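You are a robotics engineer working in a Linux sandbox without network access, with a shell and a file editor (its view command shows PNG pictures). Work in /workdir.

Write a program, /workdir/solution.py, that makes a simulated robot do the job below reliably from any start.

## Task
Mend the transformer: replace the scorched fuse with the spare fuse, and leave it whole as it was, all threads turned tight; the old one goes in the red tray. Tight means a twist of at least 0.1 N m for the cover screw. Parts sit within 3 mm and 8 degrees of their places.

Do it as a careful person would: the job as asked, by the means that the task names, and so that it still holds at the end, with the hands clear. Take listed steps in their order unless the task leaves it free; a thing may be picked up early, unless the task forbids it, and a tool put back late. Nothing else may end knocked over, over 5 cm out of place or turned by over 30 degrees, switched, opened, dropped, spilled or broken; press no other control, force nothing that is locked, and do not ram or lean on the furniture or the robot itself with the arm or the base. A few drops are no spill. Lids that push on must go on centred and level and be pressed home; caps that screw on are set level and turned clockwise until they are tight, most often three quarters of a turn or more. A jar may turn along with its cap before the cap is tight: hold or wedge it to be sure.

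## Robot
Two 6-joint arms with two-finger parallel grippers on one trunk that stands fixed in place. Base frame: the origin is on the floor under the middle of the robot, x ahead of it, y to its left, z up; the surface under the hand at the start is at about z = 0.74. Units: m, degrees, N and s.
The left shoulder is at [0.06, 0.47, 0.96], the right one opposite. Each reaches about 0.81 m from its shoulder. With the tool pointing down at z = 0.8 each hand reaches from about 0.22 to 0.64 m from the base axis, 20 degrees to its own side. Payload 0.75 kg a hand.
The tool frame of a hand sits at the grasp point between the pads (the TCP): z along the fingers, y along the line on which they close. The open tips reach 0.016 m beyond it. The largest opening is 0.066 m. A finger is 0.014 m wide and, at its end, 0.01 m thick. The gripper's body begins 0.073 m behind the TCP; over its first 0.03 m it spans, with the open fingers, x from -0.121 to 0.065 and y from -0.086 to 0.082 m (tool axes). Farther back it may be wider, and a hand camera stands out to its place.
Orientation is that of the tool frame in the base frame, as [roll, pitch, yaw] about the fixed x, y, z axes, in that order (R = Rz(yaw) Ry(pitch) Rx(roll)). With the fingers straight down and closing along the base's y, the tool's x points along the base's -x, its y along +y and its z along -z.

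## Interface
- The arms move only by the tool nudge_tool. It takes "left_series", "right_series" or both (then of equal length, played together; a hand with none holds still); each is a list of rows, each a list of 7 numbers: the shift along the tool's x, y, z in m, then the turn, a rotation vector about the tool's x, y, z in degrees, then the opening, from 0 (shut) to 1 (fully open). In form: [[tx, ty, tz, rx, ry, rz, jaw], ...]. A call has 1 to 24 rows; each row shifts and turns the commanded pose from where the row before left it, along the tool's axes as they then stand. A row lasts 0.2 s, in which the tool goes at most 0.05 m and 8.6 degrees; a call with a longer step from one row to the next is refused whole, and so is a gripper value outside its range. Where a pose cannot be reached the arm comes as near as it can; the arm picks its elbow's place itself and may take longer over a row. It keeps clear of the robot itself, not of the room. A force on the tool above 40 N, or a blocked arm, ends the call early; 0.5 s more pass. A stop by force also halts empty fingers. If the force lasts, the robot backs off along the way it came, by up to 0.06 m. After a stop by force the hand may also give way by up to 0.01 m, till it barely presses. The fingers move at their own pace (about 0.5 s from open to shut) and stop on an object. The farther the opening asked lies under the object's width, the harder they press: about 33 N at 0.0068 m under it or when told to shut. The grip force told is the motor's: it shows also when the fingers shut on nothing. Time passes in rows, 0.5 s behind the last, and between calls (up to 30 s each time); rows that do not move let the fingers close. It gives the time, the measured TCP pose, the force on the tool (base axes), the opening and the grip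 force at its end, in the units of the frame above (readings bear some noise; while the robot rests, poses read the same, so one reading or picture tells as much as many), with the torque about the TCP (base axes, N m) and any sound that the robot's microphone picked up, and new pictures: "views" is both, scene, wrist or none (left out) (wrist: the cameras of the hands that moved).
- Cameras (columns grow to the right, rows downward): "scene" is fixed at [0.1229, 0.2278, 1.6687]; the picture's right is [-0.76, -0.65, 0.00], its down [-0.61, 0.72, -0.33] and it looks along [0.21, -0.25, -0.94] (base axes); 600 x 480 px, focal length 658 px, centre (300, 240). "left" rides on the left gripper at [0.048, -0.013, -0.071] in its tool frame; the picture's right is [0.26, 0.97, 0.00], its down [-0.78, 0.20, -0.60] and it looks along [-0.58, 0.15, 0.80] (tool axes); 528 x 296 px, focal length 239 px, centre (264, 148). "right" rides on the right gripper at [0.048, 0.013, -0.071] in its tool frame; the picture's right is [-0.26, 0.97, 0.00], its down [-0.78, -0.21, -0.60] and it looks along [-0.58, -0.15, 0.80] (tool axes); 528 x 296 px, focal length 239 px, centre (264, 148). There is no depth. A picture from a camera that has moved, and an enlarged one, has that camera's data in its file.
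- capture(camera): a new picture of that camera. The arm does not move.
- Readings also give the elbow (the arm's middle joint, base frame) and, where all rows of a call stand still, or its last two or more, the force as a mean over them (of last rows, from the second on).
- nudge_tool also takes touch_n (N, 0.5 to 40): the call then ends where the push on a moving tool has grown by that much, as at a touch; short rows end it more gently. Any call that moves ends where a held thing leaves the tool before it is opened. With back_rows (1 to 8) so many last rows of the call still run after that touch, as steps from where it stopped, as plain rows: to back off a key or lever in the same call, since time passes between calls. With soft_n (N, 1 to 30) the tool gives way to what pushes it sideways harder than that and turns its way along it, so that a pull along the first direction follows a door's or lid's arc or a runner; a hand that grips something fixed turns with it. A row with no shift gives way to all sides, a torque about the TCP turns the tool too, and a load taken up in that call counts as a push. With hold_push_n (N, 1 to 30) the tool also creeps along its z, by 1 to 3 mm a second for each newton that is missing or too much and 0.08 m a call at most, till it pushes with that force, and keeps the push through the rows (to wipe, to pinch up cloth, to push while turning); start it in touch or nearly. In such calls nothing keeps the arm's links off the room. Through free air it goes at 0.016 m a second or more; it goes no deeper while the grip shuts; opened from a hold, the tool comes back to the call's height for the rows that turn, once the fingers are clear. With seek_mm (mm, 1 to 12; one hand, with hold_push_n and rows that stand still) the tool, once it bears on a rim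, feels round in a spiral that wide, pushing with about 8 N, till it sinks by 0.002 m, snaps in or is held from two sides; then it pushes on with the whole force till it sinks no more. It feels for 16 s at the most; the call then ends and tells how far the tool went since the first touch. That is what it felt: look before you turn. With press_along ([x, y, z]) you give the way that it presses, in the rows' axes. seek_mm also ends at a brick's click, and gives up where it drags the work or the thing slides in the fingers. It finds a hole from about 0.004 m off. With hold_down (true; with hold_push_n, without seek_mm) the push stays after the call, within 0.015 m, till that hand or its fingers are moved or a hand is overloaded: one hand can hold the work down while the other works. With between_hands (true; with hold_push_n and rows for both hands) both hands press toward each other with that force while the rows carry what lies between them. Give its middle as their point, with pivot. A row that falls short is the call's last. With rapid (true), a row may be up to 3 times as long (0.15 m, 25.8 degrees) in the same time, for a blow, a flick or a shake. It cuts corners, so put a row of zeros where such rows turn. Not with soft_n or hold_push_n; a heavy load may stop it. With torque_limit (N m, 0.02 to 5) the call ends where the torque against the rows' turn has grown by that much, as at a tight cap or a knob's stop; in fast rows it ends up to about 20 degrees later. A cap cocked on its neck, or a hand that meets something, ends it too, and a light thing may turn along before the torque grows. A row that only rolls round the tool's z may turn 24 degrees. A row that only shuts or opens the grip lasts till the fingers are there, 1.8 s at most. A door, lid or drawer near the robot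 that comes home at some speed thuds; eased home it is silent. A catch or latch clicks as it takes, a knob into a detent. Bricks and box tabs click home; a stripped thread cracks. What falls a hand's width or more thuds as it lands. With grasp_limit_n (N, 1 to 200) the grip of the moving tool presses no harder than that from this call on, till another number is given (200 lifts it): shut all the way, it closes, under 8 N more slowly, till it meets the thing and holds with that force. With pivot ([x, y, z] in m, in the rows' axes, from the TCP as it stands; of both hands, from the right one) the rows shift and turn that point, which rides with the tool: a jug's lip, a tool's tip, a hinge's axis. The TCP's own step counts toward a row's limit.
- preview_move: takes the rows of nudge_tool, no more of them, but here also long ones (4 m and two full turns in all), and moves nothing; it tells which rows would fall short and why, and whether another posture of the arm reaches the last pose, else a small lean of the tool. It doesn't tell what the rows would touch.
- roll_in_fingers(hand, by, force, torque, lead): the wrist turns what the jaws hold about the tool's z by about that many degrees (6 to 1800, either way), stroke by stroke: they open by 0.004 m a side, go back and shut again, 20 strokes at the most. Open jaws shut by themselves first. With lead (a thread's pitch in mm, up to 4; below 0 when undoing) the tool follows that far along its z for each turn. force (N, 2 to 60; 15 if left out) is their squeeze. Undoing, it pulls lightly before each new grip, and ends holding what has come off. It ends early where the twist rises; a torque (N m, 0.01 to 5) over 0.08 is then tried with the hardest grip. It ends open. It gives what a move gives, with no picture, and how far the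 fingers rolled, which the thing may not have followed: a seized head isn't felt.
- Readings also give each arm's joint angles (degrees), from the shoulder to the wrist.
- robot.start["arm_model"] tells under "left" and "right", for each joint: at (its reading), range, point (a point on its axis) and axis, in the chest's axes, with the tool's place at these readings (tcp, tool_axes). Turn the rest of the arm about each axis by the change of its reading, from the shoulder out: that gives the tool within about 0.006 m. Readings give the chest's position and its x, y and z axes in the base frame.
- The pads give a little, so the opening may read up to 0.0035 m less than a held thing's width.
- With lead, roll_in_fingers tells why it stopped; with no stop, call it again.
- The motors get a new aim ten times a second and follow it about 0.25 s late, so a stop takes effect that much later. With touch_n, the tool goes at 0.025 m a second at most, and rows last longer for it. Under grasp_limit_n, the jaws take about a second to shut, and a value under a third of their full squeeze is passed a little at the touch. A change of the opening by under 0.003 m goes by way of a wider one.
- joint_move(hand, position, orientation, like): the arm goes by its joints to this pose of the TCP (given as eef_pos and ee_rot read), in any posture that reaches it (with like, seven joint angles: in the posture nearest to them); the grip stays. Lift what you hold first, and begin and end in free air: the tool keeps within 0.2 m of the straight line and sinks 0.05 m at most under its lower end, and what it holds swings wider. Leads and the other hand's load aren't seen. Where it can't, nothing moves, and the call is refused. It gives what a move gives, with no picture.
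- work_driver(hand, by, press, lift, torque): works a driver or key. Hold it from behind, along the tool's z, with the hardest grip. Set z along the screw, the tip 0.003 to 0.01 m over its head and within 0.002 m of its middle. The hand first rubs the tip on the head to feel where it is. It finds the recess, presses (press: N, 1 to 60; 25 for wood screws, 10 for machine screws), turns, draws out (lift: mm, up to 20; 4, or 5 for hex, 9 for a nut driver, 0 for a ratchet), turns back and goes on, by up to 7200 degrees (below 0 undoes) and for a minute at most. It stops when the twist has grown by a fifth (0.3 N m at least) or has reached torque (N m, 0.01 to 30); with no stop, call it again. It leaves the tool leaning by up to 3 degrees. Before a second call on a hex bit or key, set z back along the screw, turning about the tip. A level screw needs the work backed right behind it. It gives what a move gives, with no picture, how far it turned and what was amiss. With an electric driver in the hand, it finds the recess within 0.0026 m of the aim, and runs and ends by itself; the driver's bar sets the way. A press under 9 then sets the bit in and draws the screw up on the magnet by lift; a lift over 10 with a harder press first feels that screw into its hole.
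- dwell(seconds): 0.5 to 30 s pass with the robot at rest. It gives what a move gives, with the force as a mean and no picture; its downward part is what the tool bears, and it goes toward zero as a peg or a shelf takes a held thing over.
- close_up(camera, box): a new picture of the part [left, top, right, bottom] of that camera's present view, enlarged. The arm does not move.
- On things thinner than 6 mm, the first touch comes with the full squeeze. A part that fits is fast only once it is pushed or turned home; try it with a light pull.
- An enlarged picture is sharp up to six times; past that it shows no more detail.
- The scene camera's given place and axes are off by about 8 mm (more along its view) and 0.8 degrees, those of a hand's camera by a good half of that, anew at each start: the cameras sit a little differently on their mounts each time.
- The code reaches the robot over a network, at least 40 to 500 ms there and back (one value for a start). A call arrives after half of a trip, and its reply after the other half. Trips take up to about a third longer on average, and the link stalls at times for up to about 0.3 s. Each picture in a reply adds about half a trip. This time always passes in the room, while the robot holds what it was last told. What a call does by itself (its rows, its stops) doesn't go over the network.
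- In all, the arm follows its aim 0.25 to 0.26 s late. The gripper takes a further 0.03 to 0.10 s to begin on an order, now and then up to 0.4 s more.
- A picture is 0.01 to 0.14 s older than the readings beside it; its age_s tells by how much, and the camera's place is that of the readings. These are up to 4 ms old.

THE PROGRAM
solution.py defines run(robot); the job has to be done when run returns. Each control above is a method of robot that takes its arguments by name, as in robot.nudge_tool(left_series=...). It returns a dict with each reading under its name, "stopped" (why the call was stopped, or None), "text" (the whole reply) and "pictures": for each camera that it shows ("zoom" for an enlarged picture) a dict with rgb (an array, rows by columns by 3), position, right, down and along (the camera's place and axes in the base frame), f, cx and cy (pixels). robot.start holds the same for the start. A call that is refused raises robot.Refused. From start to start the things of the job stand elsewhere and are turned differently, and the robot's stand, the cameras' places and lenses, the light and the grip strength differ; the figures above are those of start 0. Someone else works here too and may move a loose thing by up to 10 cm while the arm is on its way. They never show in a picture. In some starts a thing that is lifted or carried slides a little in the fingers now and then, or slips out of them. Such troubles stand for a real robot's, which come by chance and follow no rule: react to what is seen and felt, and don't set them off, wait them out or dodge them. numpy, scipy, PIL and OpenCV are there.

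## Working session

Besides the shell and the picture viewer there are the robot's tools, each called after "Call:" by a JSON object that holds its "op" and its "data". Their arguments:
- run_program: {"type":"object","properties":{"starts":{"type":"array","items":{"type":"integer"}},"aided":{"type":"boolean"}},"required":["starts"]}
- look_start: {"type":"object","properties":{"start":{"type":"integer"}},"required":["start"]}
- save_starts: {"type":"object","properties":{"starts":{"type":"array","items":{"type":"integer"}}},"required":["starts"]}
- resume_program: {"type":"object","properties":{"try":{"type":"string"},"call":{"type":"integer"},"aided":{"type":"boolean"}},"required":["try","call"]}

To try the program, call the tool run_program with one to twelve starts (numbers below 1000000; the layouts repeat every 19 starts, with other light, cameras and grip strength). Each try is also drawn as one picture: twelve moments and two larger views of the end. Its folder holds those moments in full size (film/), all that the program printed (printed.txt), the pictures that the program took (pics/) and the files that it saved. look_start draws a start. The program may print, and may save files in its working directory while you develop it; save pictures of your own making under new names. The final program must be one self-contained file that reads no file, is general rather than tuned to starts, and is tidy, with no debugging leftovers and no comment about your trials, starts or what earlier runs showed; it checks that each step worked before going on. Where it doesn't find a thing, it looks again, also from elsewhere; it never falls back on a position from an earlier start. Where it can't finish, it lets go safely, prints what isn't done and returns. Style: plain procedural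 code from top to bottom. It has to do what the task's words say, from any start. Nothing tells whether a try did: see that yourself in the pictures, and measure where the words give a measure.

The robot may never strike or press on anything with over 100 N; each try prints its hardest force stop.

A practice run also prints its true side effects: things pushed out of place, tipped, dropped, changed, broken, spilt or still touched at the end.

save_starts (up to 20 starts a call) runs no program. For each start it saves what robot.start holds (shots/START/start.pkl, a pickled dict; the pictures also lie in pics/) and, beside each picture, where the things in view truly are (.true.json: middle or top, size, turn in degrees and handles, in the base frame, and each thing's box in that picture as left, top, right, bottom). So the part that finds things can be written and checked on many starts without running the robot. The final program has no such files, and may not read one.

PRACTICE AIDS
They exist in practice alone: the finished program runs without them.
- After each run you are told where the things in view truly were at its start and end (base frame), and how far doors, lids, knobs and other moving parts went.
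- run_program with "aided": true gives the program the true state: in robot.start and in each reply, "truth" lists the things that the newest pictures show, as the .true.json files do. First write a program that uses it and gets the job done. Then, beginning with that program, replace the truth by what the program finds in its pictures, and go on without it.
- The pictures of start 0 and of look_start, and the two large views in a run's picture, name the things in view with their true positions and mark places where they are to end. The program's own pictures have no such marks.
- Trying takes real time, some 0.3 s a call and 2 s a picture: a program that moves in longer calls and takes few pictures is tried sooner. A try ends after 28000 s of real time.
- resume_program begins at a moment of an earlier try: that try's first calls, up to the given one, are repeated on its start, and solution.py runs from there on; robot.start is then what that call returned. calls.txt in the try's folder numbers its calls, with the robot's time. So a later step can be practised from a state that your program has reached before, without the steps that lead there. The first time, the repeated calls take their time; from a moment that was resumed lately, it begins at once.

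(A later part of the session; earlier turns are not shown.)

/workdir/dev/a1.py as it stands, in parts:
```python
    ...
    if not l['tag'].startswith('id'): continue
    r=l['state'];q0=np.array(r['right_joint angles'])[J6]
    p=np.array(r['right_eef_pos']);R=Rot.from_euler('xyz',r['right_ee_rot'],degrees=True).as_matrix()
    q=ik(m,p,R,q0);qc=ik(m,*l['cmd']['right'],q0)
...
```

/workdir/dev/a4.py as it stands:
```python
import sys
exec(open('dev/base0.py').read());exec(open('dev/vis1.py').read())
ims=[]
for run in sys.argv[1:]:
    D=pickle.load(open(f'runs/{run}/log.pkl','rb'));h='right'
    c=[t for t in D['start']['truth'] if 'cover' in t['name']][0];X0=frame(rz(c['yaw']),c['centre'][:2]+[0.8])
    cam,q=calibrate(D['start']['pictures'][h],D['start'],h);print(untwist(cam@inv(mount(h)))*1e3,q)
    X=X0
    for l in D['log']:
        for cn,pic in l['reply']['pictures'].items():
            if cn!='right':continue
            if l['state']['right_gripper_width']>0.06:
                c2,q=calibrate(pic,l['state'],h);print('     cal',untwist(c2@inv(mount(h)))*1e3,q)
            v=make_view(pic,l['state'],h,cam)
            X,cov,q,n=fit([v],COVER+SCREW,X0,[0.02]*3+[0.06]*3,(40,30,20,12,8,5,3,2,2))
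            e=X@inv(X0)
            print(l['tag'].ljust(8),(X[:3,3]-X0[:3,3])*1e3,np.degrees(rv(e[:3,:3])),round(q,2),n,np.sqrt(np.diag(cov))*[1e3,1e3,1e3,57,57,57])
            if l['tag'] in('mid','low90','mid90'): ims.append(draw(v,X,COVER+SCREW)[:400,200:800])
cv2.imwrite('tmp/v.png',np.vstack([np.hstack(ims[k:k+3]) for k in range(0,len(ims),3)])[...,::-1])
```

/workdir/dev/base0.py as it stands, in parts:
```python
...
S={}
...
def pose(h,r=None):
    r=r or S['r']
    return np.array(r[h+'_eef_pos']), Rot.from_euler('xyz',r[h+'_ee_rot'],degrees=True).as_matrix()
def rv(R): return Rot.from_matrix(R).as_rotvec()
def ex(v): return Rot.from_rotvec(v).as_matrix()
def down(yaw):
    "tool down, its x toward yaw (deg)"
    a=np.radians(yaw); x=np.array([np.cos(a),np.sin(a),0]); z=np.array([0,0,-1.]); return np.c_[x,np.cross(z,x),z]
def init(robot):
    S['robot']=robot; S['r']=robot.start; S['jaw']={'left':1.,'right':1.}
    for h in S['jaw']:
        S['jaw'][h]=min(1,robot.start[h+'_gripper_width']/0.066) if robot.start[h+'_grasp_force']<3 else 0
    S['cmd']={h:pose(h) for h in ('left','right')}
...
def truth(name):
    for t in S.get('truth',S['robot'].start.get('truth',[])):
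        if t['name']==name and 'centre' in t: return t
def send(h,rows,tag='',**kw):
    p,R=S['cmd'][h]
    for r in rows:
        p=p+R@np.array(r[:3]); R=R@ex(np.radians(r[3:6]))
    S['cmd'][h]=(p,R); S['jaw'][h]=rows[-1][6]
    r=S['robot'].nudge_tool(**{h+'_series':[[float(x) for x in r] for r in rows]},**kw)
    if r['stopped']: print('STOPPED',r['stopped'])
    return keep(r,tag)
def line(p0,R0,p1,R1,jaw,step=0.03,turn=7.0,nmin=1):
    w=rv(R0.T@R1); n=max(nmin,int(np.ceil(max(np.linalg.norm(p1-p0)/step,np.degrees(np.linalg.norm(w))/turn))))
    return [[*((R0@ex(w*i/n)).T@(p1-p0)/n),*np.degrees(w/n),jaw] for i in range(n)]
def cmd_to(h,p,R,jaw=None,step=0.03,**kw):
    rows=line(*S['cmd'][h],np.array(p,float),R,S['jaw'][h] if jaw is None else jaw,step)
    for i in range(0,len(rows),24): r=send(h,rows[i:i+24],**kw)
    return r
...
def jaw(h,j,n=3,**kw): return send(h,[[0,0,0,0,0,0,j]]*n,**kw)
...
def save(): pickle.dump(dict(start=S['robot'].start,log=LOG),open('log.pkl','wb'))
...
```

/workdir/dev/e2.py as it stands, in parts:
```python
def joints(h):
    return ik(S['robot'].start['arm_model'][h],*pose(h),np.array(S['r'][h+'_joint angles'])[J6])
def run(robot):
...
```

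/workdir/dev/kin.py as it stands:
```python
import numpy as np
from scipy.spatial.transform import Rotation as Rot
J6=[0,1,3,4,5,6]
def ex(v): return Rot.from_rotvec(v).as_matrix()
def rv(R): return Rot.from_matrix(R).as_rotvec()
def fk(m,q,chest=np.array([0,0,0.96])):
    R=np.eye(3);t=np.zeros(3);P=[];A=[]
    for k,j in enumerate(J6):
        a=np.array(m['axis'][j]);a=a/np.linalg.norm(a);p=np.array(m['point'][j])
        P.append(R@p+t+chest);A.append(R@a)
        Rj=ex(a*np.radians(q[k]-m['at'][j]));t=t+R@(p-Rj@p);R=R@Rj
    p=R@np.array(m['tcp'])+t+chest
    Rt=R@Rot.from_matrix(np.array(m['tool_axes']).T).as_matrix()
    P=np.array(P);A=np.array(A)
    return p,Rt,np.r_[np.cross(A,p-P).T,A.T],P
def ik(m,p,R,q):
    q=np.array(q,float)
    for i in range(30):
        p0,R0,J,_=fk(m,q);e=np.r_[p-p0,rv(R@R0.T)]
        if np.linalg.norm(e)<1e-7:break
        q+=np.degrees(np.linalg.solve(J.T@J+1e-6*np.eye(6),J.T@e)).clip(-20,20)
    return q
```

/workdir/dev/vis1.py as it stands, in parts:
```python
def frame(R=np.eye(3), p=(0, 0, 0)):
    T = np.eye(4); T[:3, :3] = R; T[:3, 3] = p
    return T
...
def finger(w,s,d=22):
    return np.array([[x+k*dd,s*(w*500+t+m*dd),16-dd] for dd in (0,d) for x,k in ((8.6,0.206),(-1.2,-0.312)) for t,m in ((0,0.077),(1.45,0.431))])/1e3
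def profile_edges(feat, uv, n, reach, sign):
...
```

```bash
cd /workdir; python3 dev/a4.py 004_start4 004_start13 004_start14 2>&1 | grep -v '  cal' | head -40; cat > dev/a5.py <<'E'
import pickle,sys,cv2
sys.path.insert(0,'dev')
from kin import *
np.set_printoptions(precision=2,suppress=True,linewidth=200)
M=np.full((900,1800,3),255,np.uint8)
for ri,run in enumerate(sys.argv[1:]):
  D=pickle.load(open(run+'/log.pkl','rb'));m=D['start']['arm_model']['right']
  Q=[];C=[]
  for l in D['log']:
    if not l['tag'].startswith('id'): continue
    r=l['state'];q0=np.array(r['right_joint angles'])[J6]
    p=np.array(r['right_eef_pos']);R=Rot.from_euler('xyz',r['right_ee_rot'],degrees=True).as_matrix()
    q=ik(m,p,R,q0);qc=ik(m,*l['cmd']['right'],q0);Q.append(q);C.append(qc)
  Q=np.array(Q)-C[0];C=np.array(C)-C[0]
  for j in range(6):
    s=120/abs(C[:,j]).max();o=np.array([150+300*j,150+300*ri])
    cv2.line(M,tuple(o+[-130,130]),tuple(o+[130,-130]),(200,200,200))
    for a,b,col in((0,43,(255,0,0)),(42,99,(0,0,255))):
        P=(np.c_[C[a:b,j],-Q[a:b,j]]*s+o).astype(np.int32);cv2.polylines(M,[P],False,col)
        for p in P: cv2.circle(M,tuple(p),2,col,-1)
    cv2.putText(M,f'j{j+1} {abs(C[:,j]).max():.1f}',tuple(o-130),0,.5,(0,0,0))
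  print((C-Q)[43:])
cv2.imwrite('tmp/v.png',M)
E
python3 dev/a5.py runs/004_start{4,13,14}
```

```text
[-1.4  -0.27  3.44 -3.51 -0.13  6.2 ] 0.9368421052631579
roll0    [-3.95  7.44 -0.48] [ 2.25 -0.07  0.25] 0.97 143 [0.24 0.11 0.34 0.85 0.33 0.13]
roll45   [-3.79  7.54 -0.53] [2.55 1.   0.47] 0.95 162 [0.39 0.35 0.74 0.37 0.46 0.18]
roll90   [-3.84  7.04  0.55] [2.14 0.69 0.63] 0.95 180 [0.19 0.24 0.26 0.29 0.37 0.15]
roll45   [-3.82  7.69 -0.68] [2.62 1.   0.39] 0.96 162 [0.37 0.35 0.73 0.37 0.45 0.18]
roll0    [-3.81  7.55 -0.52] [ 2.2  -0.06  0.32] 0.94 143 [0.27 0.12 0.34 0.87 0.34 0.13]
roll-45  [-4.34  7.15  0.39] [2.03 0.51 0.13] 0.93 153 [0.19 0.17 0.24 0.25 0.33 0.17]
roll-90  [-4.79  7.21  0.18] [ 1.57 -0.29  0.22] 0.82 156 [0.28 0.2  0.22 0.39 0.47 0.26]
roll-135 [-4.19  7.26 -0.2 ] [ 2.43  1.89 -0.02] 0.97 127 [0.29 0.12 0.56 1.1  0.37 0.19]
roll-180 [-4.68  6.6  -0.55] [2.55 1.41 0.24] 0.98 139 [0.28 0.1  0.38 0.77 0.34 0.15]
roll-90  [-5.06  6.43  0.31] [ 2.6  -0.27  0.62] 0.82 157 [0.32 0.2  0.22 0.35 0.55 0.25]
roll0    [-3.77  7.16 -0.68] [ 2.11 -0.18  0.24] 0.95 143 [0.27 0.11 0.34 0.85 0.33 0.13]
[-1.9  -1.99  2.39  0.58 -0.25 -2.22] 1.0
roll0    [ 3.63 -2.44 -1.29] [-2.12 -0.86  2.11] 0.99 138 [0.35 0.11 0.4  0.86 0.39 0.16]
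roll45   [ 3.13 -2.15 -1.77] [-2.25 -0.72  1.99] 0.98 132 [0.27 0.11 0.47 0.94 0.36 0.17]
roll90   [ 3.25 -2.31 -1.05] [-2.02 -1.48  2.04] 0.97 158 [0.19 0.18 0.19 0.3  0.35 0.2 ]
roll45   [ 2.92 -1.98 -1.73] [-2.34 -0.77  2.1 ] 0.97 130 [0.28 0.1  0.48 0.92 0.36 0.17]
roll0    [ 3.2  -2.2  -1.45] [-2.39 -0.84  2.  ] 0.95 139 [0.32 0.11 0.38 0.86 0.37 0.15]
roll-45  [ 3.23 -2.58 -1.35] [-2.09 -1.84  1.94] 0.94 164 [0.23 0.2  0.27 0.27 0.4  0.19]
roll-90  [ 3.16 -2.82 -1.27] [-1.9  -1.77  2.06] 0.93 165 [0.18 0.21 0.21 0.28 0.34 0.17]
roll-135 [ 2.68 -2.43 -0.35] [-2.24 -0.15  2.06] 0.96 148 [0.42 0.39 0.84 0.4  0.45 0.18]
roll-180 [ 3.26 -3.14 -1.4 ] [-1.89 -0.93  1.91] 0.95 142 [0.26 0.11 0.38 0.85 0.36 0.14]
roll-90  [ 3.29 -2.66 -1.3 ] [-2.08 -1.72  1.98] 0.96 164 [0.2  0.2  0.22 0.27 0.37 0.16]
roll0    [ 3.32 -2.09 -1.42] [-2.23 -0.8   2.03] 0.98 138 [0.32 0.11 0.39 0.81 0.37 0.15]
[ 0.49  1.05  2.93 -1.65  0.03  1.8 ] 1.0
roll0    [ 1.9  -3.83 -2.6 ] [-1.57 -0.22  0.34] 0.96 140 [0.34 0.11 0.41 0.9  0.4  0.14]
roll45   [ 2.02 -3.43 -2.27] [-1.73 -0.24  0.41] 0.99 135 [0.3  0.1  0.5  0.95 0.39 0.17]
roll90   [ 1.84 -4.02 -1.73] [-1.81 -0.1   0.49] 0.96 166 [0.17 0.17 0.17 0.25 0.31 0.16]
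roll45   [ 1.83 -3.25 -2.54] [-1.71 -0.1   0.41] 0.96 134 [0.27 0.11 0.49 0.89 0.37 0.16]
roll0    [ 1.93 -3.52 -2.49] [-1.43 -0.27  0.43] 0.98 139 [0.33 0.1  0.38 0.8  0.39 0.14]
roll-45  [ 1.42 -3.93 -1.95] [-1.81 -0.84  0.32] 0.95 169 [0.18 0.18 0.22 0.24 0.33 0.17]
roll-90  [ 1.6  -4.   -2.01] [-2.12 -0.58  0.39] 0.97 179 [0.19 0.2  0.2  0.24 0.36 0.13]
roll-135 [ 1.44 -3.98 -1.74] [-1.63  0.36  0.27] 0.96 155 [0.45 0.39 0.82 0.41 0.42 0.17]
roll-180 [ 0.97 -4.61 -2.46] [-1.73  0.2   0.26] 0.98 147 [0.28 0.1  0.36 0.83 0.33 0.13]
roll-90  [ 1.81 -4.22 -1.97] [-2.15 -0.5   0.36] 0.97 177 [0.17 0.2  0.21 0.24 0.34 0.13]
roll0    [ 2.13 -3.53 -2.69] [-1.46 -0.18  0.34] 0.96 141 [0.33 0.11 0.38 0.83 0.37 0.14]
Traceback (most recent call last):
  File "/workdir/dev/a4.py", line 19, in <module>
    cv2.imwrite('tmp/v.png',np.vstack([np.hstack(ims[k:k+3]) for k in range(0,len(ims),3)])[...,::-1])
                            ~~~~~~~~~^^^^^^^^^^^^^^^^^^^^^^^^^^^^^^^^^^^^^^^^^^^^^^^^^^^^^^
[[-0.13 -1.25 -0.52  0.04 -0.25 -0.23]
 [-0.09 -1.19 -0.39 -0.   -0.14 -0.17]
 [-0.09 -1.2  -0.28 -0.   -0.23 -0.17]
 [-0.13 -1.07 -0.43  0.1  -0.1  -0.25]
 [-0.12 -1.09 -0.34  0.1  -0.18 -0.24]
 [ 0.02  0.53  0.32  0.54  0.13 -0.13]
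 [ 0.01  0.51  0.27  0.54  0.1  -0.24]
 [ 0.05  0.41  0.4   0.45 -0.04 -0.16]
 [ 0.05  0.42  0.34  0.45  0.   -0.07]
 [ 0.02  0.41  0.15  0.47  0.01 -0.11]
 [-0.14 -1.34 -0.12  0.05 -0.25 -0.1 ]
 [-0.11 -1.18 -0.2   0.01 -0.03 -0.05]
 [-0.1  -1.19 -0.13  0.01 -0.1  -0.05]
 [-0.09 -1.12 -0.21  0.    0.02 -0.03]
 [-0.12 -1.13 -0.13  0.   -0.05 -0.06]
 [ 0.35  0.41  0.38  0.02  0.23  0.27]
 [ 0.23  0.39  0.25  0.02  0.28  0.14]
 [ 0.21  0.34  0.29  0.03  0.19  0.12]
 [ 0.21  0.35  0.23  0.03  0.24  0.12]
 [ 0.22  0.36  0.17  0.03  0.3   0.13]]
[[-0.14 -1.01 -0.11  0.16 -0.45 -0.21]
 [-0.17 -0.86 -0.05  0.25 -0.47 -0.3 ]
 [-0.18 -0.83 -0.04  0.29 -0.41 -0.34]
 [-0.18 -0.85  0.03  0.29 -0.47 -0.34]
 [-0.1  -0.81 -0.01  0.2  -0.35 -0.2 ]
 [ 0.07  0.4   0.78  0.57 -0.15 -0.56]
 [ 0.03  0.25  0.75  0.59 -0.19 -0.63]
 [ 0.02  0.27  0.7   0.59 -0.16 -0.64]
 [ 0.02  0.28  0.67  0.59 -0.13 -0.63]
 [ 0.04  0.24  0.68  0.55 -0.2  -0.59]
 [-0.41 -0.85 -0.21  0.6  -0.51 -0.94]
 [-0.32 -0.71 -0.21  0.43 -0.39 -0.64]
 [-0.31 -0.71 -0.14  0.43 -0.45 -0.73]
 [-0.34 -0.68 -0.14  0.48 -0.39 -0.79]
 [-0.35 -0.69 -0.1   0.48 -0.42 -0.8 ]
 [ 0.15  0.51  0.49  0.57  0.03 -0.57]
 [ 0.09  0.31  0.36  0.38 -0.01 -0.41]
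 [ 0.11  0.27  0.38  0.34 -0.09 -0.36]
 [ 0.11  0.28  0.34  0.34 -0.06 -0.36]
 [ 0.12  0.29  0.3   0.34 -0.03 -0.35]]
[[-0.   -1.43  0.09 -0.09 -0.76  0.01]
 [ 0.01 -1.39  0.25 -0.06 -0.74  0.01]
 [ 0.01 -1.4   0.34 -0.06 -0.82  0.01]
 [ 0.03 -1.35  0.31 -0.1  -0.75  0.04]
 [-0.   -1.36  0.43  0.   -0.82 -0.02]
 [ 0.18  0.04  1.35  0.01 -0.54  0.05]
 [ 0.16  0.04  1.12  0.07 -0.49  0.01]
 [ 0.14 -0.01  1.15  0.1  -0.58 -0.02]
 [ 0.18 -0.02  1.12  0.01 -0.57  0.04]
 [ 0.17  0.01  1.1   0.01 -0.57  0.03]
 [-0.1  -1.38 -0.   -0.22 -0.73 -0.04]
 [-0.11 -1.36  0.05 -0.15 -0.67 -0.07]
 [-0.13 -1.28 -0.02 -0.09 -0.56 -0.1 ]
 [-0.1  -1.21 -0.06 -0.12 -0.5  -0.07]
 [-0.09 -1.23  0.05 -0.12 -0.58 -0.06]
 [ 0.08  0.76  0.06  0.03  0.12  0.05]
 [ 0.06  0.56  0.03  0.03  0.04  0.02]
 [ 0.05  0.57 -0.01  0.03  0.07  0.02]
 [ 0.05  0.57 -0.04  0.03  0.09  0.01]
 [ 0.05  0.58 -0.07  0.03  0.12  0.02]]
```

View /workdir/tmp/v.png

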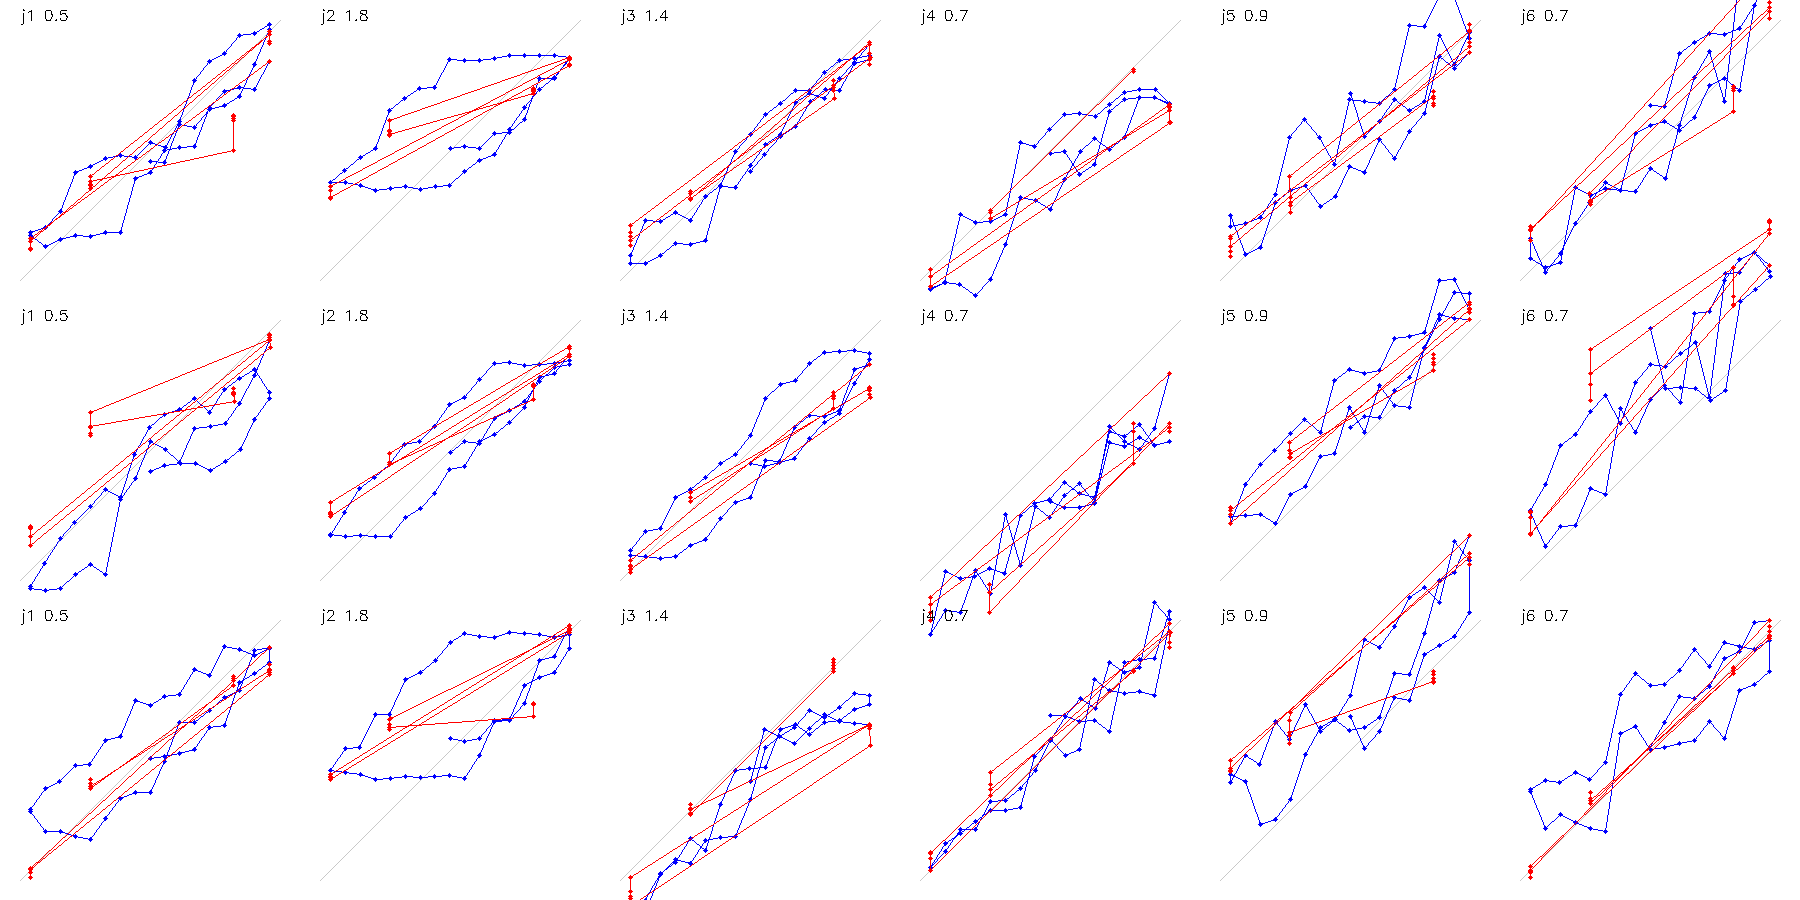

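```bash
cd /workdir; sed -i 's/((8.6,0.206),(-1.2,-0.312))/((8.9,0.206),(-0.9,-0.312))/' dev/vis1.py
cat > dev/ctl.py <<'E'
BAND=np.radians([0.22,1.3,0.4,0.15,0.3,0.22])
def tool(h): return frame(*pose(h)[::-1])
def joints(h): return np.array(S['r'][h+'_joint angles'])[J6]
def gap(A,B): return np.r_[B[:3,3]-A[:3,3],rv(B[:3,:3]@A[:3,:3].T)]
def shifted(T,d): return frame(ex(d[3:])@T[:3,:3],T[:3,3]+d[:3])
def rows_between(A,B,jaw,step=0.03,turn=7.0,nmin=1): return line(A[:3,3],A[:3,:3],B[:3,3],B[:3,:3],jaw,step,turn,nmin)
def jac(h): return fk(S['robot'].start['arm_model'][h],joints(h))[2]
def move(h,T,jaw=None,step=0.03,rest=0,kappa=1.0,push=None,**kw):
    u=S.setdefault('play',{}).setdefault(h,np.zeros(6)); jaw=S['jaw'][h] if jaw is None else jaw
    A=tool(h); J=jac(h); e=gap(A,T); d=np.linalg.solve(J,e)
    take=(np.sign(d)*BAND/2-u)*np.clip(abs(d)/np.radians(0.1),0,1)*kappa
    if push is not None: take=take+np.sign(d)*push
    t=J@take; B=shifted(T,t)
    if np.linalg.norm(e[:3])>step: rows=rows_between(A,shifted(A,t),jaw)+rows_between(shifted(A,t),B,jaw,step)
    else: rows=rows_between(A,B,jaw,step)
    rows+=[[0,0,0,0,0,0,jaw]]*rest
    for i in range(0,len(rows),24):
        r=send(h,rows[i:i+24],**kw)
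        if r['stopped']: break
    dq=np.linalg.solve(J,gap(A,tool(h)))
    u=np.clip(u+d+take-dq,-BAND/2,BAND/2)
    S['play'][h]=np.where(abs(dq)>np.radians(0.3),np.sign(dq)*BAND/2,u)
    return d,dq
def settle(h,T,tol=0.0003,tries=8,kappa=1.0,rest=0,stuck=0.0,verbose=False,**kw):
    push=np.zeros(6);out=[]
    for i in range(tries):
        A=tool(h); e=gap(A,T); out.append(np.linalg.norm(e[:3]*[1,1,0.5])*1e3)
        if out[-1]<tol*1e3 and np.linalg.norm(e[3:])<np.radians(0.7): break
        n=np.linalg.norm(e[3:]); e[3:]*=max(0,1-np.radians(0.25)/n) if n<np.radians(2) else 1
        d,dq=move(h,shifted(A,e),kappa=kappa,rest=rest,push=push,**kw)
        push=np.where((dq/d<0.3)&(abs(d)>np.radians(0.04)),BAND*stuck,0)
    return out
E
cat > dev/e3.py <<'E'
def run(robot):
    init(robot); h='right'
    c=truth('blue transformer cover'); C=np.array(c['centre'][:2]+[0.8]); yaw=c['yaw']
    p,R=pose('left'); cmd_to('left',[0.3,0.3,1.05],R)
    cmd_to(h,[C[0],C[1],1.05],down(yaw))
    T=frame(down(yaw),C+[0,0,0.06]); move(h,T)
    for kappa,rest,stuck in ((0,0,0),(0.7,0,0),(1,0,0.12),(1,2,0.12),(0.7,3,0.1)):
        rng=np.random.default_rng(0);N=[];dr=[]
        for i in range(10):
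            T=frame(down(yaw),C+[0,0,0.06]+rng.uniform(-1,1,3)*[0.002,0.002,0.004])
            o=settle(h,T,kappa=kappa,rest=rest,stuck=stuck,tries=10,tag='id'); jaw(h,1,4)
            dr.append(np.linalg.norm(gap(tool(h),T)[:3]*[1,1,.5])*1e3)
            if i<5: print('   ',np.array(o),gap(tool(h),T)*[1e3,1e3,1e3,57,57,57])
            N.append(len(o)-1)
        print(kappa,rest,stuck,np.mean(N),N,np.array(dr))
    save()
E
cat dev/base0.py dev/kin.py dev/vis1.py dev/ctl.py dev/e3.py > solution.py
```

```text
(no output)
```

Call:
{"op": "run_program", "data": {"starts": [4,13,14], "aided": true}}

```text
start 4: the program ran to its end; ended at 552 s after 524 calls; force stops 0; side effects: none; picture: runs/005_start4/film.png
truly, at the start (base frame, m): transformer base middle [0.333, -0.075, 0.768], turned -119.0 degrees; blue transformer cover middle [0.34, -0.063, 0.772], turned -119.0 degrees; spare fuse middle [0.277, 0.166, 0.764], turned -92.0 degrees; cover screw middle [0.34, -0.063, 0.796], turned -119.0 degrees; red tray top [0.44, 0.13, 0.744], turned -90.0 degrees; wooden fuse rest middle [0.277, 0.148, 0.751], turned -92.0 degrees; orange screwdriver middle [0.452, -0.318, 0.85], turned -123.0 degrees; red tray middle [0.44, 0.13, 0.752], turned -90.0 degrees; wooden tool stand middle [0.455, -0.314, 0.773], turned -117.0 degrees
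truly, at the end (base frame, m): transformer base middle [0.333, -0.075, 0.768], turned -119.0 degrees; blue transformer cover middle [0.34, -0.063, 0.772], turned -119.0 degrees; spare fuse middle [0.277, 0.166, 0.764], turned -92.0 degrees; cover screw middle [0.34, -0.063, 0.796], turned -119.0 degrees; red tray top [0.44, 0.13, 0.744], turned -90.0 degrees; red tray middle [0.44, 0.13, 0.752], turned -90.0 degrees; wooden fuse rest middle [0.277, 0.148, 0.751], turned -92.0 degrees; wooden tool stand middle [0.455, -0.314, 0.773], turned -117.0 degrees; transformer leaflet middle [0.71, -0.021, 0.873], turned -105.0 degrees
1.35 0.93 1.25 1.4  1.94 0.92 0.99 1.  ] [ 0.14 -1.04 -0.68 -0.13  0.18  0.1 ]
    [4.9  5.49 5.95 1.99 2.66 2.94 0.85 0.63 0.67 1.27] [ 0.63 -1.57 -2.86 -0.21  0.23 -0.1 ]
0 0 0 8.9 [9, 9, 9, 9, 9, 9, 9, 8, 9, 9] [1.69 1.48 0.66 1.1  2.21 1.51 1.06 0.18 1.78 0.62]
    [3.18 2.36 0.54 2.23 1.02 0.37 0.42 0.44 0.44 0.46] [-0.15 -0.12 -0.37 -0.05 -0.09 -0.  ]
    [4.7  3.21 2.25 1.06 1.22 2.09 0.56 0.59 0.58 0.57] [ 0.17 -0.25 -0.2   0.    0.   -0.2 ]
    [3.03 3.28 0.53 0.79 1.17 1.57 0.42 0.57 0.9  1.26] [ 0.13 -0.78 -0.55  0.09 -0.05 -0.  ]
    [2.87 1.09 0.62 0.58 0.95 1.02 1.23 0.36 0.39 1.23] [-0.36 -0.44  0.12  0.04 -0.14  0.1 ]
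    [4.69 3.09 2.89 1.19 2.21 1.03 1.58 0.63 0.67 0.89] [-0.57 -0.97 -1.16 -0.16  0.32  0.1 ]
0.7 0 0 9.0 [9, 9, 9, 9, 9, 9, 9, 9, 9, 9] [0.27 0.31 0.84 0.57 1.26 0.25 1.98 0.99 0.56 0.05]
    [3.22 0.39 1.27 1.63 1.06 0.96 0.98 0.98 1.08 1.78] [ 1.15 -0.42  1.43  0.17 -0.1  -0.1 ]
    [4.74 2.39 0.56 2.92 1.54 0.65 0.58 0.55 0.87 1.77] [ 0.67  0.55  1.4   0.14  0.04 -0.  ]
    [3.13 2.15 1.68 0.86 1.16 2.67 2.33 1.28 0.85 1.63] [ 0.53  0.52 -0.45 -0.04  0.14 -0.1 ]
    [3.14 0.92 1.12 0.56 0.42 0.73 0.45 0.61 0.81 1.79] [ 0.24  1.26  2.72  0.35 -0.19  0.1 ]
    [4.66 1.35 1.18 1.72 1.07 2.03 2.32 0.94 1.88 1.22] [-0.97  0.23 -0.66 -0.04  0.14  0.2 ]
1 0 0.12 8.4 [9, 9, 9, 9, 9, 9, 9, 3, 9, 9] [1.42 1.11 0.77 1.87 1.05 1.63 0.5  0.35 0.43 2.21]
    [5.15 1.35 0.58 2.09 0.75 0.47 0.47 1.04 0.85 0.83] [ 0.45  0.18  0.73 -0.09  0.05  0.3 ]
    [4.95 1.04 1.59 0.71 0.76 0.9  0.94 1.07 1.4  0.56] [ 0.57 -0.15  0.4  -0.09  0.05 -0.1 ]
    [3.23 0.95 0.62 1.02 1.33 1.97 1.76 0.25] [ 0.13  0.32 -0.45 -0.21  0.23  0.1 ]
    [2.87 2.75 3.19 1.15 1.47 0.85 0.98 1.32 1.03 1.08] [ 0.64  0.56  0.32 -0.09  0.05 -0.  ]
    [4.01 1.73 2.26 1.58 1.31 1.16 1.32 0.94 0.9  1.19] [-0.47  0.23  0.14 -0.05 -0.09  0.1 ]
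1 2 0.12 8.1 [9, 9, 7, 9, 9, 9, 9, 9, 9, 2] [0.6  0.62 0.41 0.87 0.53 0.13 1.53 1.56 1.06 0.38]
    [3.44 1.57 0.34 0.42 0.31 0.22] [ 0.15 -0.02  0.13 -0.09  0.05 -0.1 ]
    [4.76 2.07 0.7  1.08 1.16 2.05 1.88 1.02 0.95 0.8 ] [ 0.17 -0.35 -0.2  -0.09  0.05 -0.1 ]
    [3.05 1.93 1.4  0.67 1.36 1.62 0.8  0.61 1.19 1.39] [-0.87  0.82  0.55  0.09 -0.05 -0.2 ]
    [2.26 0.93 1.49 0.97 0.85 2.22 1.7  0.7  0.45 0.7 ] [ 0.14 -0.84 -1.68  0.05  0.09 -0.1 ]
    [4.48 1.8  0.5  0.96 1.17 1.19 2.07 0.46 0.32 1.27] [ 0.73  0.83  1.24 -0.05 -0.09  0.2 ]
0.7 3 0.1 8.4 [5, 9, 9, 9, 9, 9, 9, 9, 9, 7] [0.16 0.4  1.23 1.19 1.27 0.62 1.11 1.12 0.67 0.35]

start 13: the program ran to its end; ended at 529 s after 499 calls; force stops 0; side effects: none; picture: runs/005_start13/film.png
truly, at the start (base frame, m): transformer base middle [0.284, -0.315, 0.768], turned -72.0 degrees; blue transformer cover middle [0.279, -0.302, 0.772], turned -72.0 degrees; spare fuse middle [0.224, -0.074, 0.764], turned -97.0 degrees; cover screw middle [0.279, -0.302, 0.796], turned -72.0 degrees; red tray top [0.44, -0.02, 0.744], turned -90.0 degrees; wooden fuse rest middle [0.223, -0.092, 0.751], turned -97.0 degrees; red tray middle [0.44, -0.02, 0.752], turned -90.0 degrees; orange screwdriver middle [0.445, -0.488, 0.85], turned -122.0 degrees; wooden tool stand middle [0.448, -0.483, 0.773], turned -116.0 degrees; transformer leaflet middle [0.649, -0.125, 0.873], turned -77.0 degrees
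truly, at the end (base frame, m): transformer base middle [0.284, -0.315, 0.768], turned -72.0 degrees; blue transformer cover middle [0.279, -0.302, 0.772], turned -72.0 degrees; spare fuse middle [0.224, -0.074, 0.764], turned -97.0 degrees; cover screw middle [0.279, -0.302, 0.796], turned -72.0 degrees; red tray top [0.44, -0.02, 0.744], turned -90.0 degrees; wooden fuse rest middle [0.223, -0.092, 0.751], turned -97.0 degrees; orange screwdriver middle [0.445, -0.488, 0.85], turned -122.0 degrees; wooden tool stand middle [0.448, -0.483, 0.773], turned -116.0 degrees; red tray middle [0.44, -0.02, 0.752], turned -90.0 degrees; cream cord switch middle [0.47, 0.5, 0.748], turned -20.0 degrees; transformer leaflet middle [0.649, -0.125, 0.873], turned -77.0 degrees; brown mailer right inner wall middle [0.345, 0.581, 0.741], turned to 0.0 degrees (shut 90.0, open 0.0); brown mailer right wall top middle [0.345, 0.62, 0.741], turned to 0.0 degrees (shut 90.0, open 0.0)
truly, parts that move: brown mailer right inner wall turns from 90 (shut) to 0 (open) degrees: 0 at the start, 0 to 0 on the way, 0 at the end; brown mailer right wall top turns from 90 (shut) to 0 (open) degrees: 0 at the start, 0 to 0 on the way, 0 at the end
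 2.17 1.16 1.09 2.1 ] [ 1.63  1.12  0.65  0.19 -0.25 -0.1 ]
    [3.76 2.14 1.45 2.72 2.68 0.77 1.57 2.95 1.8  0.86] [-0.76  0.06 -0.48  0.03 -0.09  0.  ]
    [4.2  2.77 2.14 1.42 1.49 1.54 1.4  1.18 1.34 1.45] [-0.87 -1.27 -0.86 -0.28  0.22 -0.2 ]
0 0 0 8.5 [9, 9, 9, 9, 9, 9, 9, 9, 4, 9] [1.72 2.28 2.   0.8  1.6  0.5  1.64 0.37 0.45 1.11]
    [3.89 2.14 0.49 0.35 1.14 1.69 0.45 0.29] [-0.15  0.18  0.13  0.16 -0.16  0.2 ]
    [5.01 1.85 1.25 2.37 1.03 0.61 1.01 0.89 0.62 0.6 ] [ 0.97  0.25  0.2   0.   -0.    0.  ]
    [3.6  2.45 0.84 1.2  1.24 2.77 1.09 0.63 0.93 0.95] [ 0.53  0.62  0.95  0.22 -0.03 -0.2 ]
    [2.68 1.61 0.58 2.59 2.93 0.83 0.34 1.11 1.97 2.79] [ 0.64  0.36  1.02  0.41 -0.29 -0.1 ]
    [4.41 1.17 0.97 1.44 0.4  0.25] [-0.07  0.03 -0.16  0.03  0.22 -0.2 ]
0.7 0 0 8.0 [7, 9, 9, 9, 5, 9, 9, 5, 9, 9] [0.24 1.   0.94 0.9  0.11 0.9  0.63 0.6  2.04 0.67]
    [3.87 1.91 0.48 1.23 2.08 1.37 0.23] [-0.35 -0.32 -0.77  0.09 -0.28 -0.2 ]
    [4.59 2.19 1.18 0.82 0.67 1.81 1.19 2.51 1.68 3.4 ] [-0.43 -0.45 -1.9  -0.09  0.28 -0.  ]
    [3.19 0.84 1.05 0.97 0.7  0.38 0.87 1.21 1.14 0.95] [-0.17 -1.38 -0.15  0.09  0.03 -0.3 ]
    [2.72 1.91 1.51 0.34 0.58 1.54 1.53 1.12 1.09 1.42] [-2.46 -1.54 -0.88 -0.15  0.47  0.1 ]
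    [5.96 0.98 1.53 2.11 1.26 1.75 2.45 1.36 1.33 2.63] [-1.77  0.03 -0.56  0.06 -0.19  0.1 ]
1 0 0.12 8.4 [6, 9, 9, 9, 9, 9, 6, 9, 9, 9] [0.61 1.14 1.39 2.93 1.79 0.91 0.1  0.48 2.31 1.54]
    [2.22 0.95 0.5  1.3  0.45 0.76 1.15 0.21] [-0.05  0.18 -0.37 -0.09 -0.03  0.3 ]
    [4.78 2.87 1.52 1.13 1.77 0.96 0.85 0.67 1.44 1.77] [ 0.87 -0.35 -0.7   0.34 -0.41 -0.1 ]
    [3.77 1.61 3.17 1.38 1.09 0.29] [-0.27 -0.38 -0.65  0.19 -0.25 -0.4 ]
    [2.7  2.25 0.59 0.41 0.99 1.38 1.26 0.8  1.5  1.7 ] [-0.56  0.06  0.92  0.06 -0.19  0.2 ]
    [4.64 1.47 2.22 1.49 0.75 1.1  1.16 0.81 1.12 0.5 ] [ 0.13  0.23 -0.76 -0.16  0.16 -0.2 ]
1 2 0.12 8.4 [7, 9, 5, 9, 9, 9, 9, 9, 9, 9] [0.26 1.   0.57 0.73 0.47 0.34 1.53 0.22 2.11 0.97]
    [2.75 3.8  0.53 0.91 0.77 0.63 0.5  0.7  0.63 1.03] [-1.15 -0.82 -1.47 -0.06  0.19 -0.1 ]
    [4.75 1.03 0.51 0.26] [ 0.17 -0.05  0.6  -0.09 -0.03  0.  ]
    [2.81 2.76 0.99 1.44 2.01 1.01 0.51 0.46 0.49 0.93] [ 0.43  0.32  0.65  0.13 -0.06 -0.4 ]
    [2.62 0.85 1.38 1.42 1.59 0.53 1.24 1.41 0.69 0.45] [ 1.34  0.26  0.12 -0.    0.   -0.1 ]
    [4.25 1.48 1.76 0.31 0.84 1.14 0.85 0.37 0.62 0.55] [ 0.73  0.83  0.14  0.22 -0.35  0.  ]
0.7 3 0.1 7.5 [9, 3, 9, 9, 9, 2, 9, 9, 7, 9] [1.59 0.35 0.62 1.37 1.11 0.28 0.71 0.25 0.19 1.88]

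start 14: the program ran to its end; ended at 502 s after 490 calls; force stops 0; side effects: none; picture: runs/005_start14/film.png
truly, at the start (base frame, m): transformer base middle [0.408, -0.093, 0.768], turned -114.0 degrees; blue transformer cover middle [0.414, -0.08, 0.772], turned -114.0 degrees; spare fuse middle [0.403, 0.129, 0.764], turned -84.0 degrees; cover screw middle [0.414, -0.08, 0.796], turned -114.0 degrees; red tray top [0.274, 0.178, 0.744], turned -1.0 degrees; red tray middle [0.274, 0.178, 0.752], turned -1.0 degrees; wooden fuse rest middle [0.406, 0.111, 0.751], turned -84.0 degrees; orange screwdriver middle [0.43, -0.301, 0.85], turned -122.0 degrees; wooden tool stand middle [0.433, -0.296, 0.773], turned -116.0 degrees; transformer leaflet middle [0.674, -0.037, 0.873], turned -109.0 degrees
truly, at the end (base frame, m): transformer base middle [0.408, -0.093, 0.768], turned -114.0 degrees; blue transformer cover middle [0.414, -0.08, 0.772], turned -114.0 degrees; spare fuse middle [0.403, 0.129, 0.764], turned -84.0 degrees; cover screw middle [0.414, -0.08, 0.796], turned -114.0 degrees; red tray top [0.274, 0.178, 0.744], turned -1.0 degrees; wooden fuse rest middle [0.406, 0.111, 0.751], turned -84.0 degrees; wooden tool stand middle [0.433, -0.296, 0.773], turned -116.0 degrees; transformer leaflet middle [0.674, -0.037, 0.873], turned -109.0 degrees; red tray middle [0.274, 0.178, 0.752], turned -1.0 degrees
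1.08 -3.25  0.05 -0.13  0.  ]
    [3.93 3.79 2.27 1.18 2.13 3.55 2.59 3.36 0.94 1.16] [ 0.54  0.86  1.92  0.05 -0.13  0.  ]
    [4.49 4.47 3.24 1.76 0.89 1.07 1.97 0.76 0.77 0.81] [-0.17 -0.07 -2.36 -0.32  0.25  0.1 ]
0 0 0 8.8 [9, 9, 9, 9, 9, 7, 9, 9, 9, 9] [2.14 0.56 2.04 1.4  1.2  0.25 1.91 1.18 3.66 1.64]
    [1.62 1.94 1.21 1.39 1.44 0.99 1.3  1.65 0.68 0.47] [ 0.35 -0.42 -0.47 -0.05  0.13  0.3 ]
    [4.27 2.25 0.31 0.53 1.06 1.46 0.85 1.08 0.99 0.97] [-0.33 -0.85 -2.1  -0.28  0.34  0.2 ]
    [3.45 1.01 1.16 0.75 0.72 1.24 1.36 0.93 1.42 2.1 ] [-0.37 -0.48  0.75 -0.14  0.17  0.  ]
    [2.03 1.08 1.97 0.42 0.73 1.25 0.47 0.73 0.64 0.76] [ 0.04  0.56  0.92  0.14 -0.17 -0.1 ]
    [4.24 3.74 0.72 0.85 0.98 0.86 0.71 0.54 1.11 0.31] [ 0.23  0.53 -1.36 -0.09  0.04 -0.  ]
0.7 0 0 7.8 [9, 9, 9, 9, 9, 9, 9, 2, 4, 9] [0.59 1.39 0.72 0.73 0.9  1.92 1.1  0.28 0.19 1.03]
    [2.99 2.37 0.55 0.41 1.04 1.01 0.75 0.79 0.96 0.89] [-1.25 -0.32 -3.37 -0.   -0.   -0.2 ]
    [4.54 1.3  1.03 0.44 0.33 0.33 1.81 0.96 1.38 1.44] [ 0.17  0.65 -0.9  -0.23  0.21  0.  ]
    [3.19 2.22 1.26 0.82 2.04 1.94 2.31 2.5  2.44 0.73] [ 0.13  0.02  0.25 -0.   -0.   -0.1 ]
    [2.52 1.37 0.82 1.17 1.12 0.87 0.47 0.36 0.42 2.08] [ 1.04  0.46 -0.08  0.19 -0.3  -0.1 ]
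    [3.98 2.19 1.51 1.74 0.26] [ 0.33  0.03  0.14 -0.18  0.08  0.1 ]
1 0 0.12 8.5 [9, 9, 9, 9, 4, 9, 9, 9, 9, 9] [2.12 0.81 0.18 1.14 0.34 0.56 1.12 1.53 1.96 1.02]
    [3.23 3.7  1.21 0.97 0.99 0.61 0.6  0.29] [ 0.15  0.38  0.53 -0.09  0.04 -0.1 ]
    [5.1  2.26 1.33 1.19 1.24 0.47 0.36 0.77 2.31 0.94] [ 0.67  0.45  1.6  -0.09  0.04 -0.  ]
    [3.1  2.04 0.81 0.23] [-0.27 -0.18 -0.25 -0.09  0.04 -0.1 ]
    [2.52 1.07 2.   1.37 0.99 0.65 0.85 1.02 0.61 0.5 ] [ 0.24  0.76 -0.18 -0.05  0.13  0.1 ]
    [3.68 1.57 1.51 1.54 1.35 0.97 1.08 0.89 0.59 0.8 ] [ 0.23  0.43  0.74 -0.09  0.04  0.1 ]
1 2 0.12 6.9 [7, 9, 3, 9, 9, 3, 9, 9, 2, 9] [0.49 1.14 0.35 0.81 0.61 0.6  0.31 1.23 0.27 1.04]
    [2.62 1.5  0.88 1.17 1.68 0.8  1.93 1.06 0.19] [ 0.05 -0.02  0.33 -0.1   0.26  0.  ]
    [4.89 3.96 3.74 0.38 0.36 0.34 0.38 0.44 0.44 0.91] [ 1.17  0.75  0.5  -0.04 -0.09 -0.  ]
    [3.76 3.24 0.86 0.8  1.21 2.21 1.25 1.59 1.43 0.92] [-0.37 -0.78 -1.05  0.13  0.05 -0.  ]
    [2.88 1.52 1.89 1.79 1.22 1.48 1.38 1.14 0.21] [ 0.04  0.16 -0.08  0.36 -0.16 -0.  ]
    [4.13 1.93 1.18 0.52 0.33 1.04 0.71 0.53 1.04 1.46] [-0.87 -0.47 -3.46 -0.22 -0.01 -0.  ]
0.7 3 0.1 7.9 [8, 9, 9, 8, 9, 5, 9, 9, 4, 9] [0.17 1.41 1.01 0.17 1.99 0.47 0.8  1.03 0.31 1.4 ]
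```

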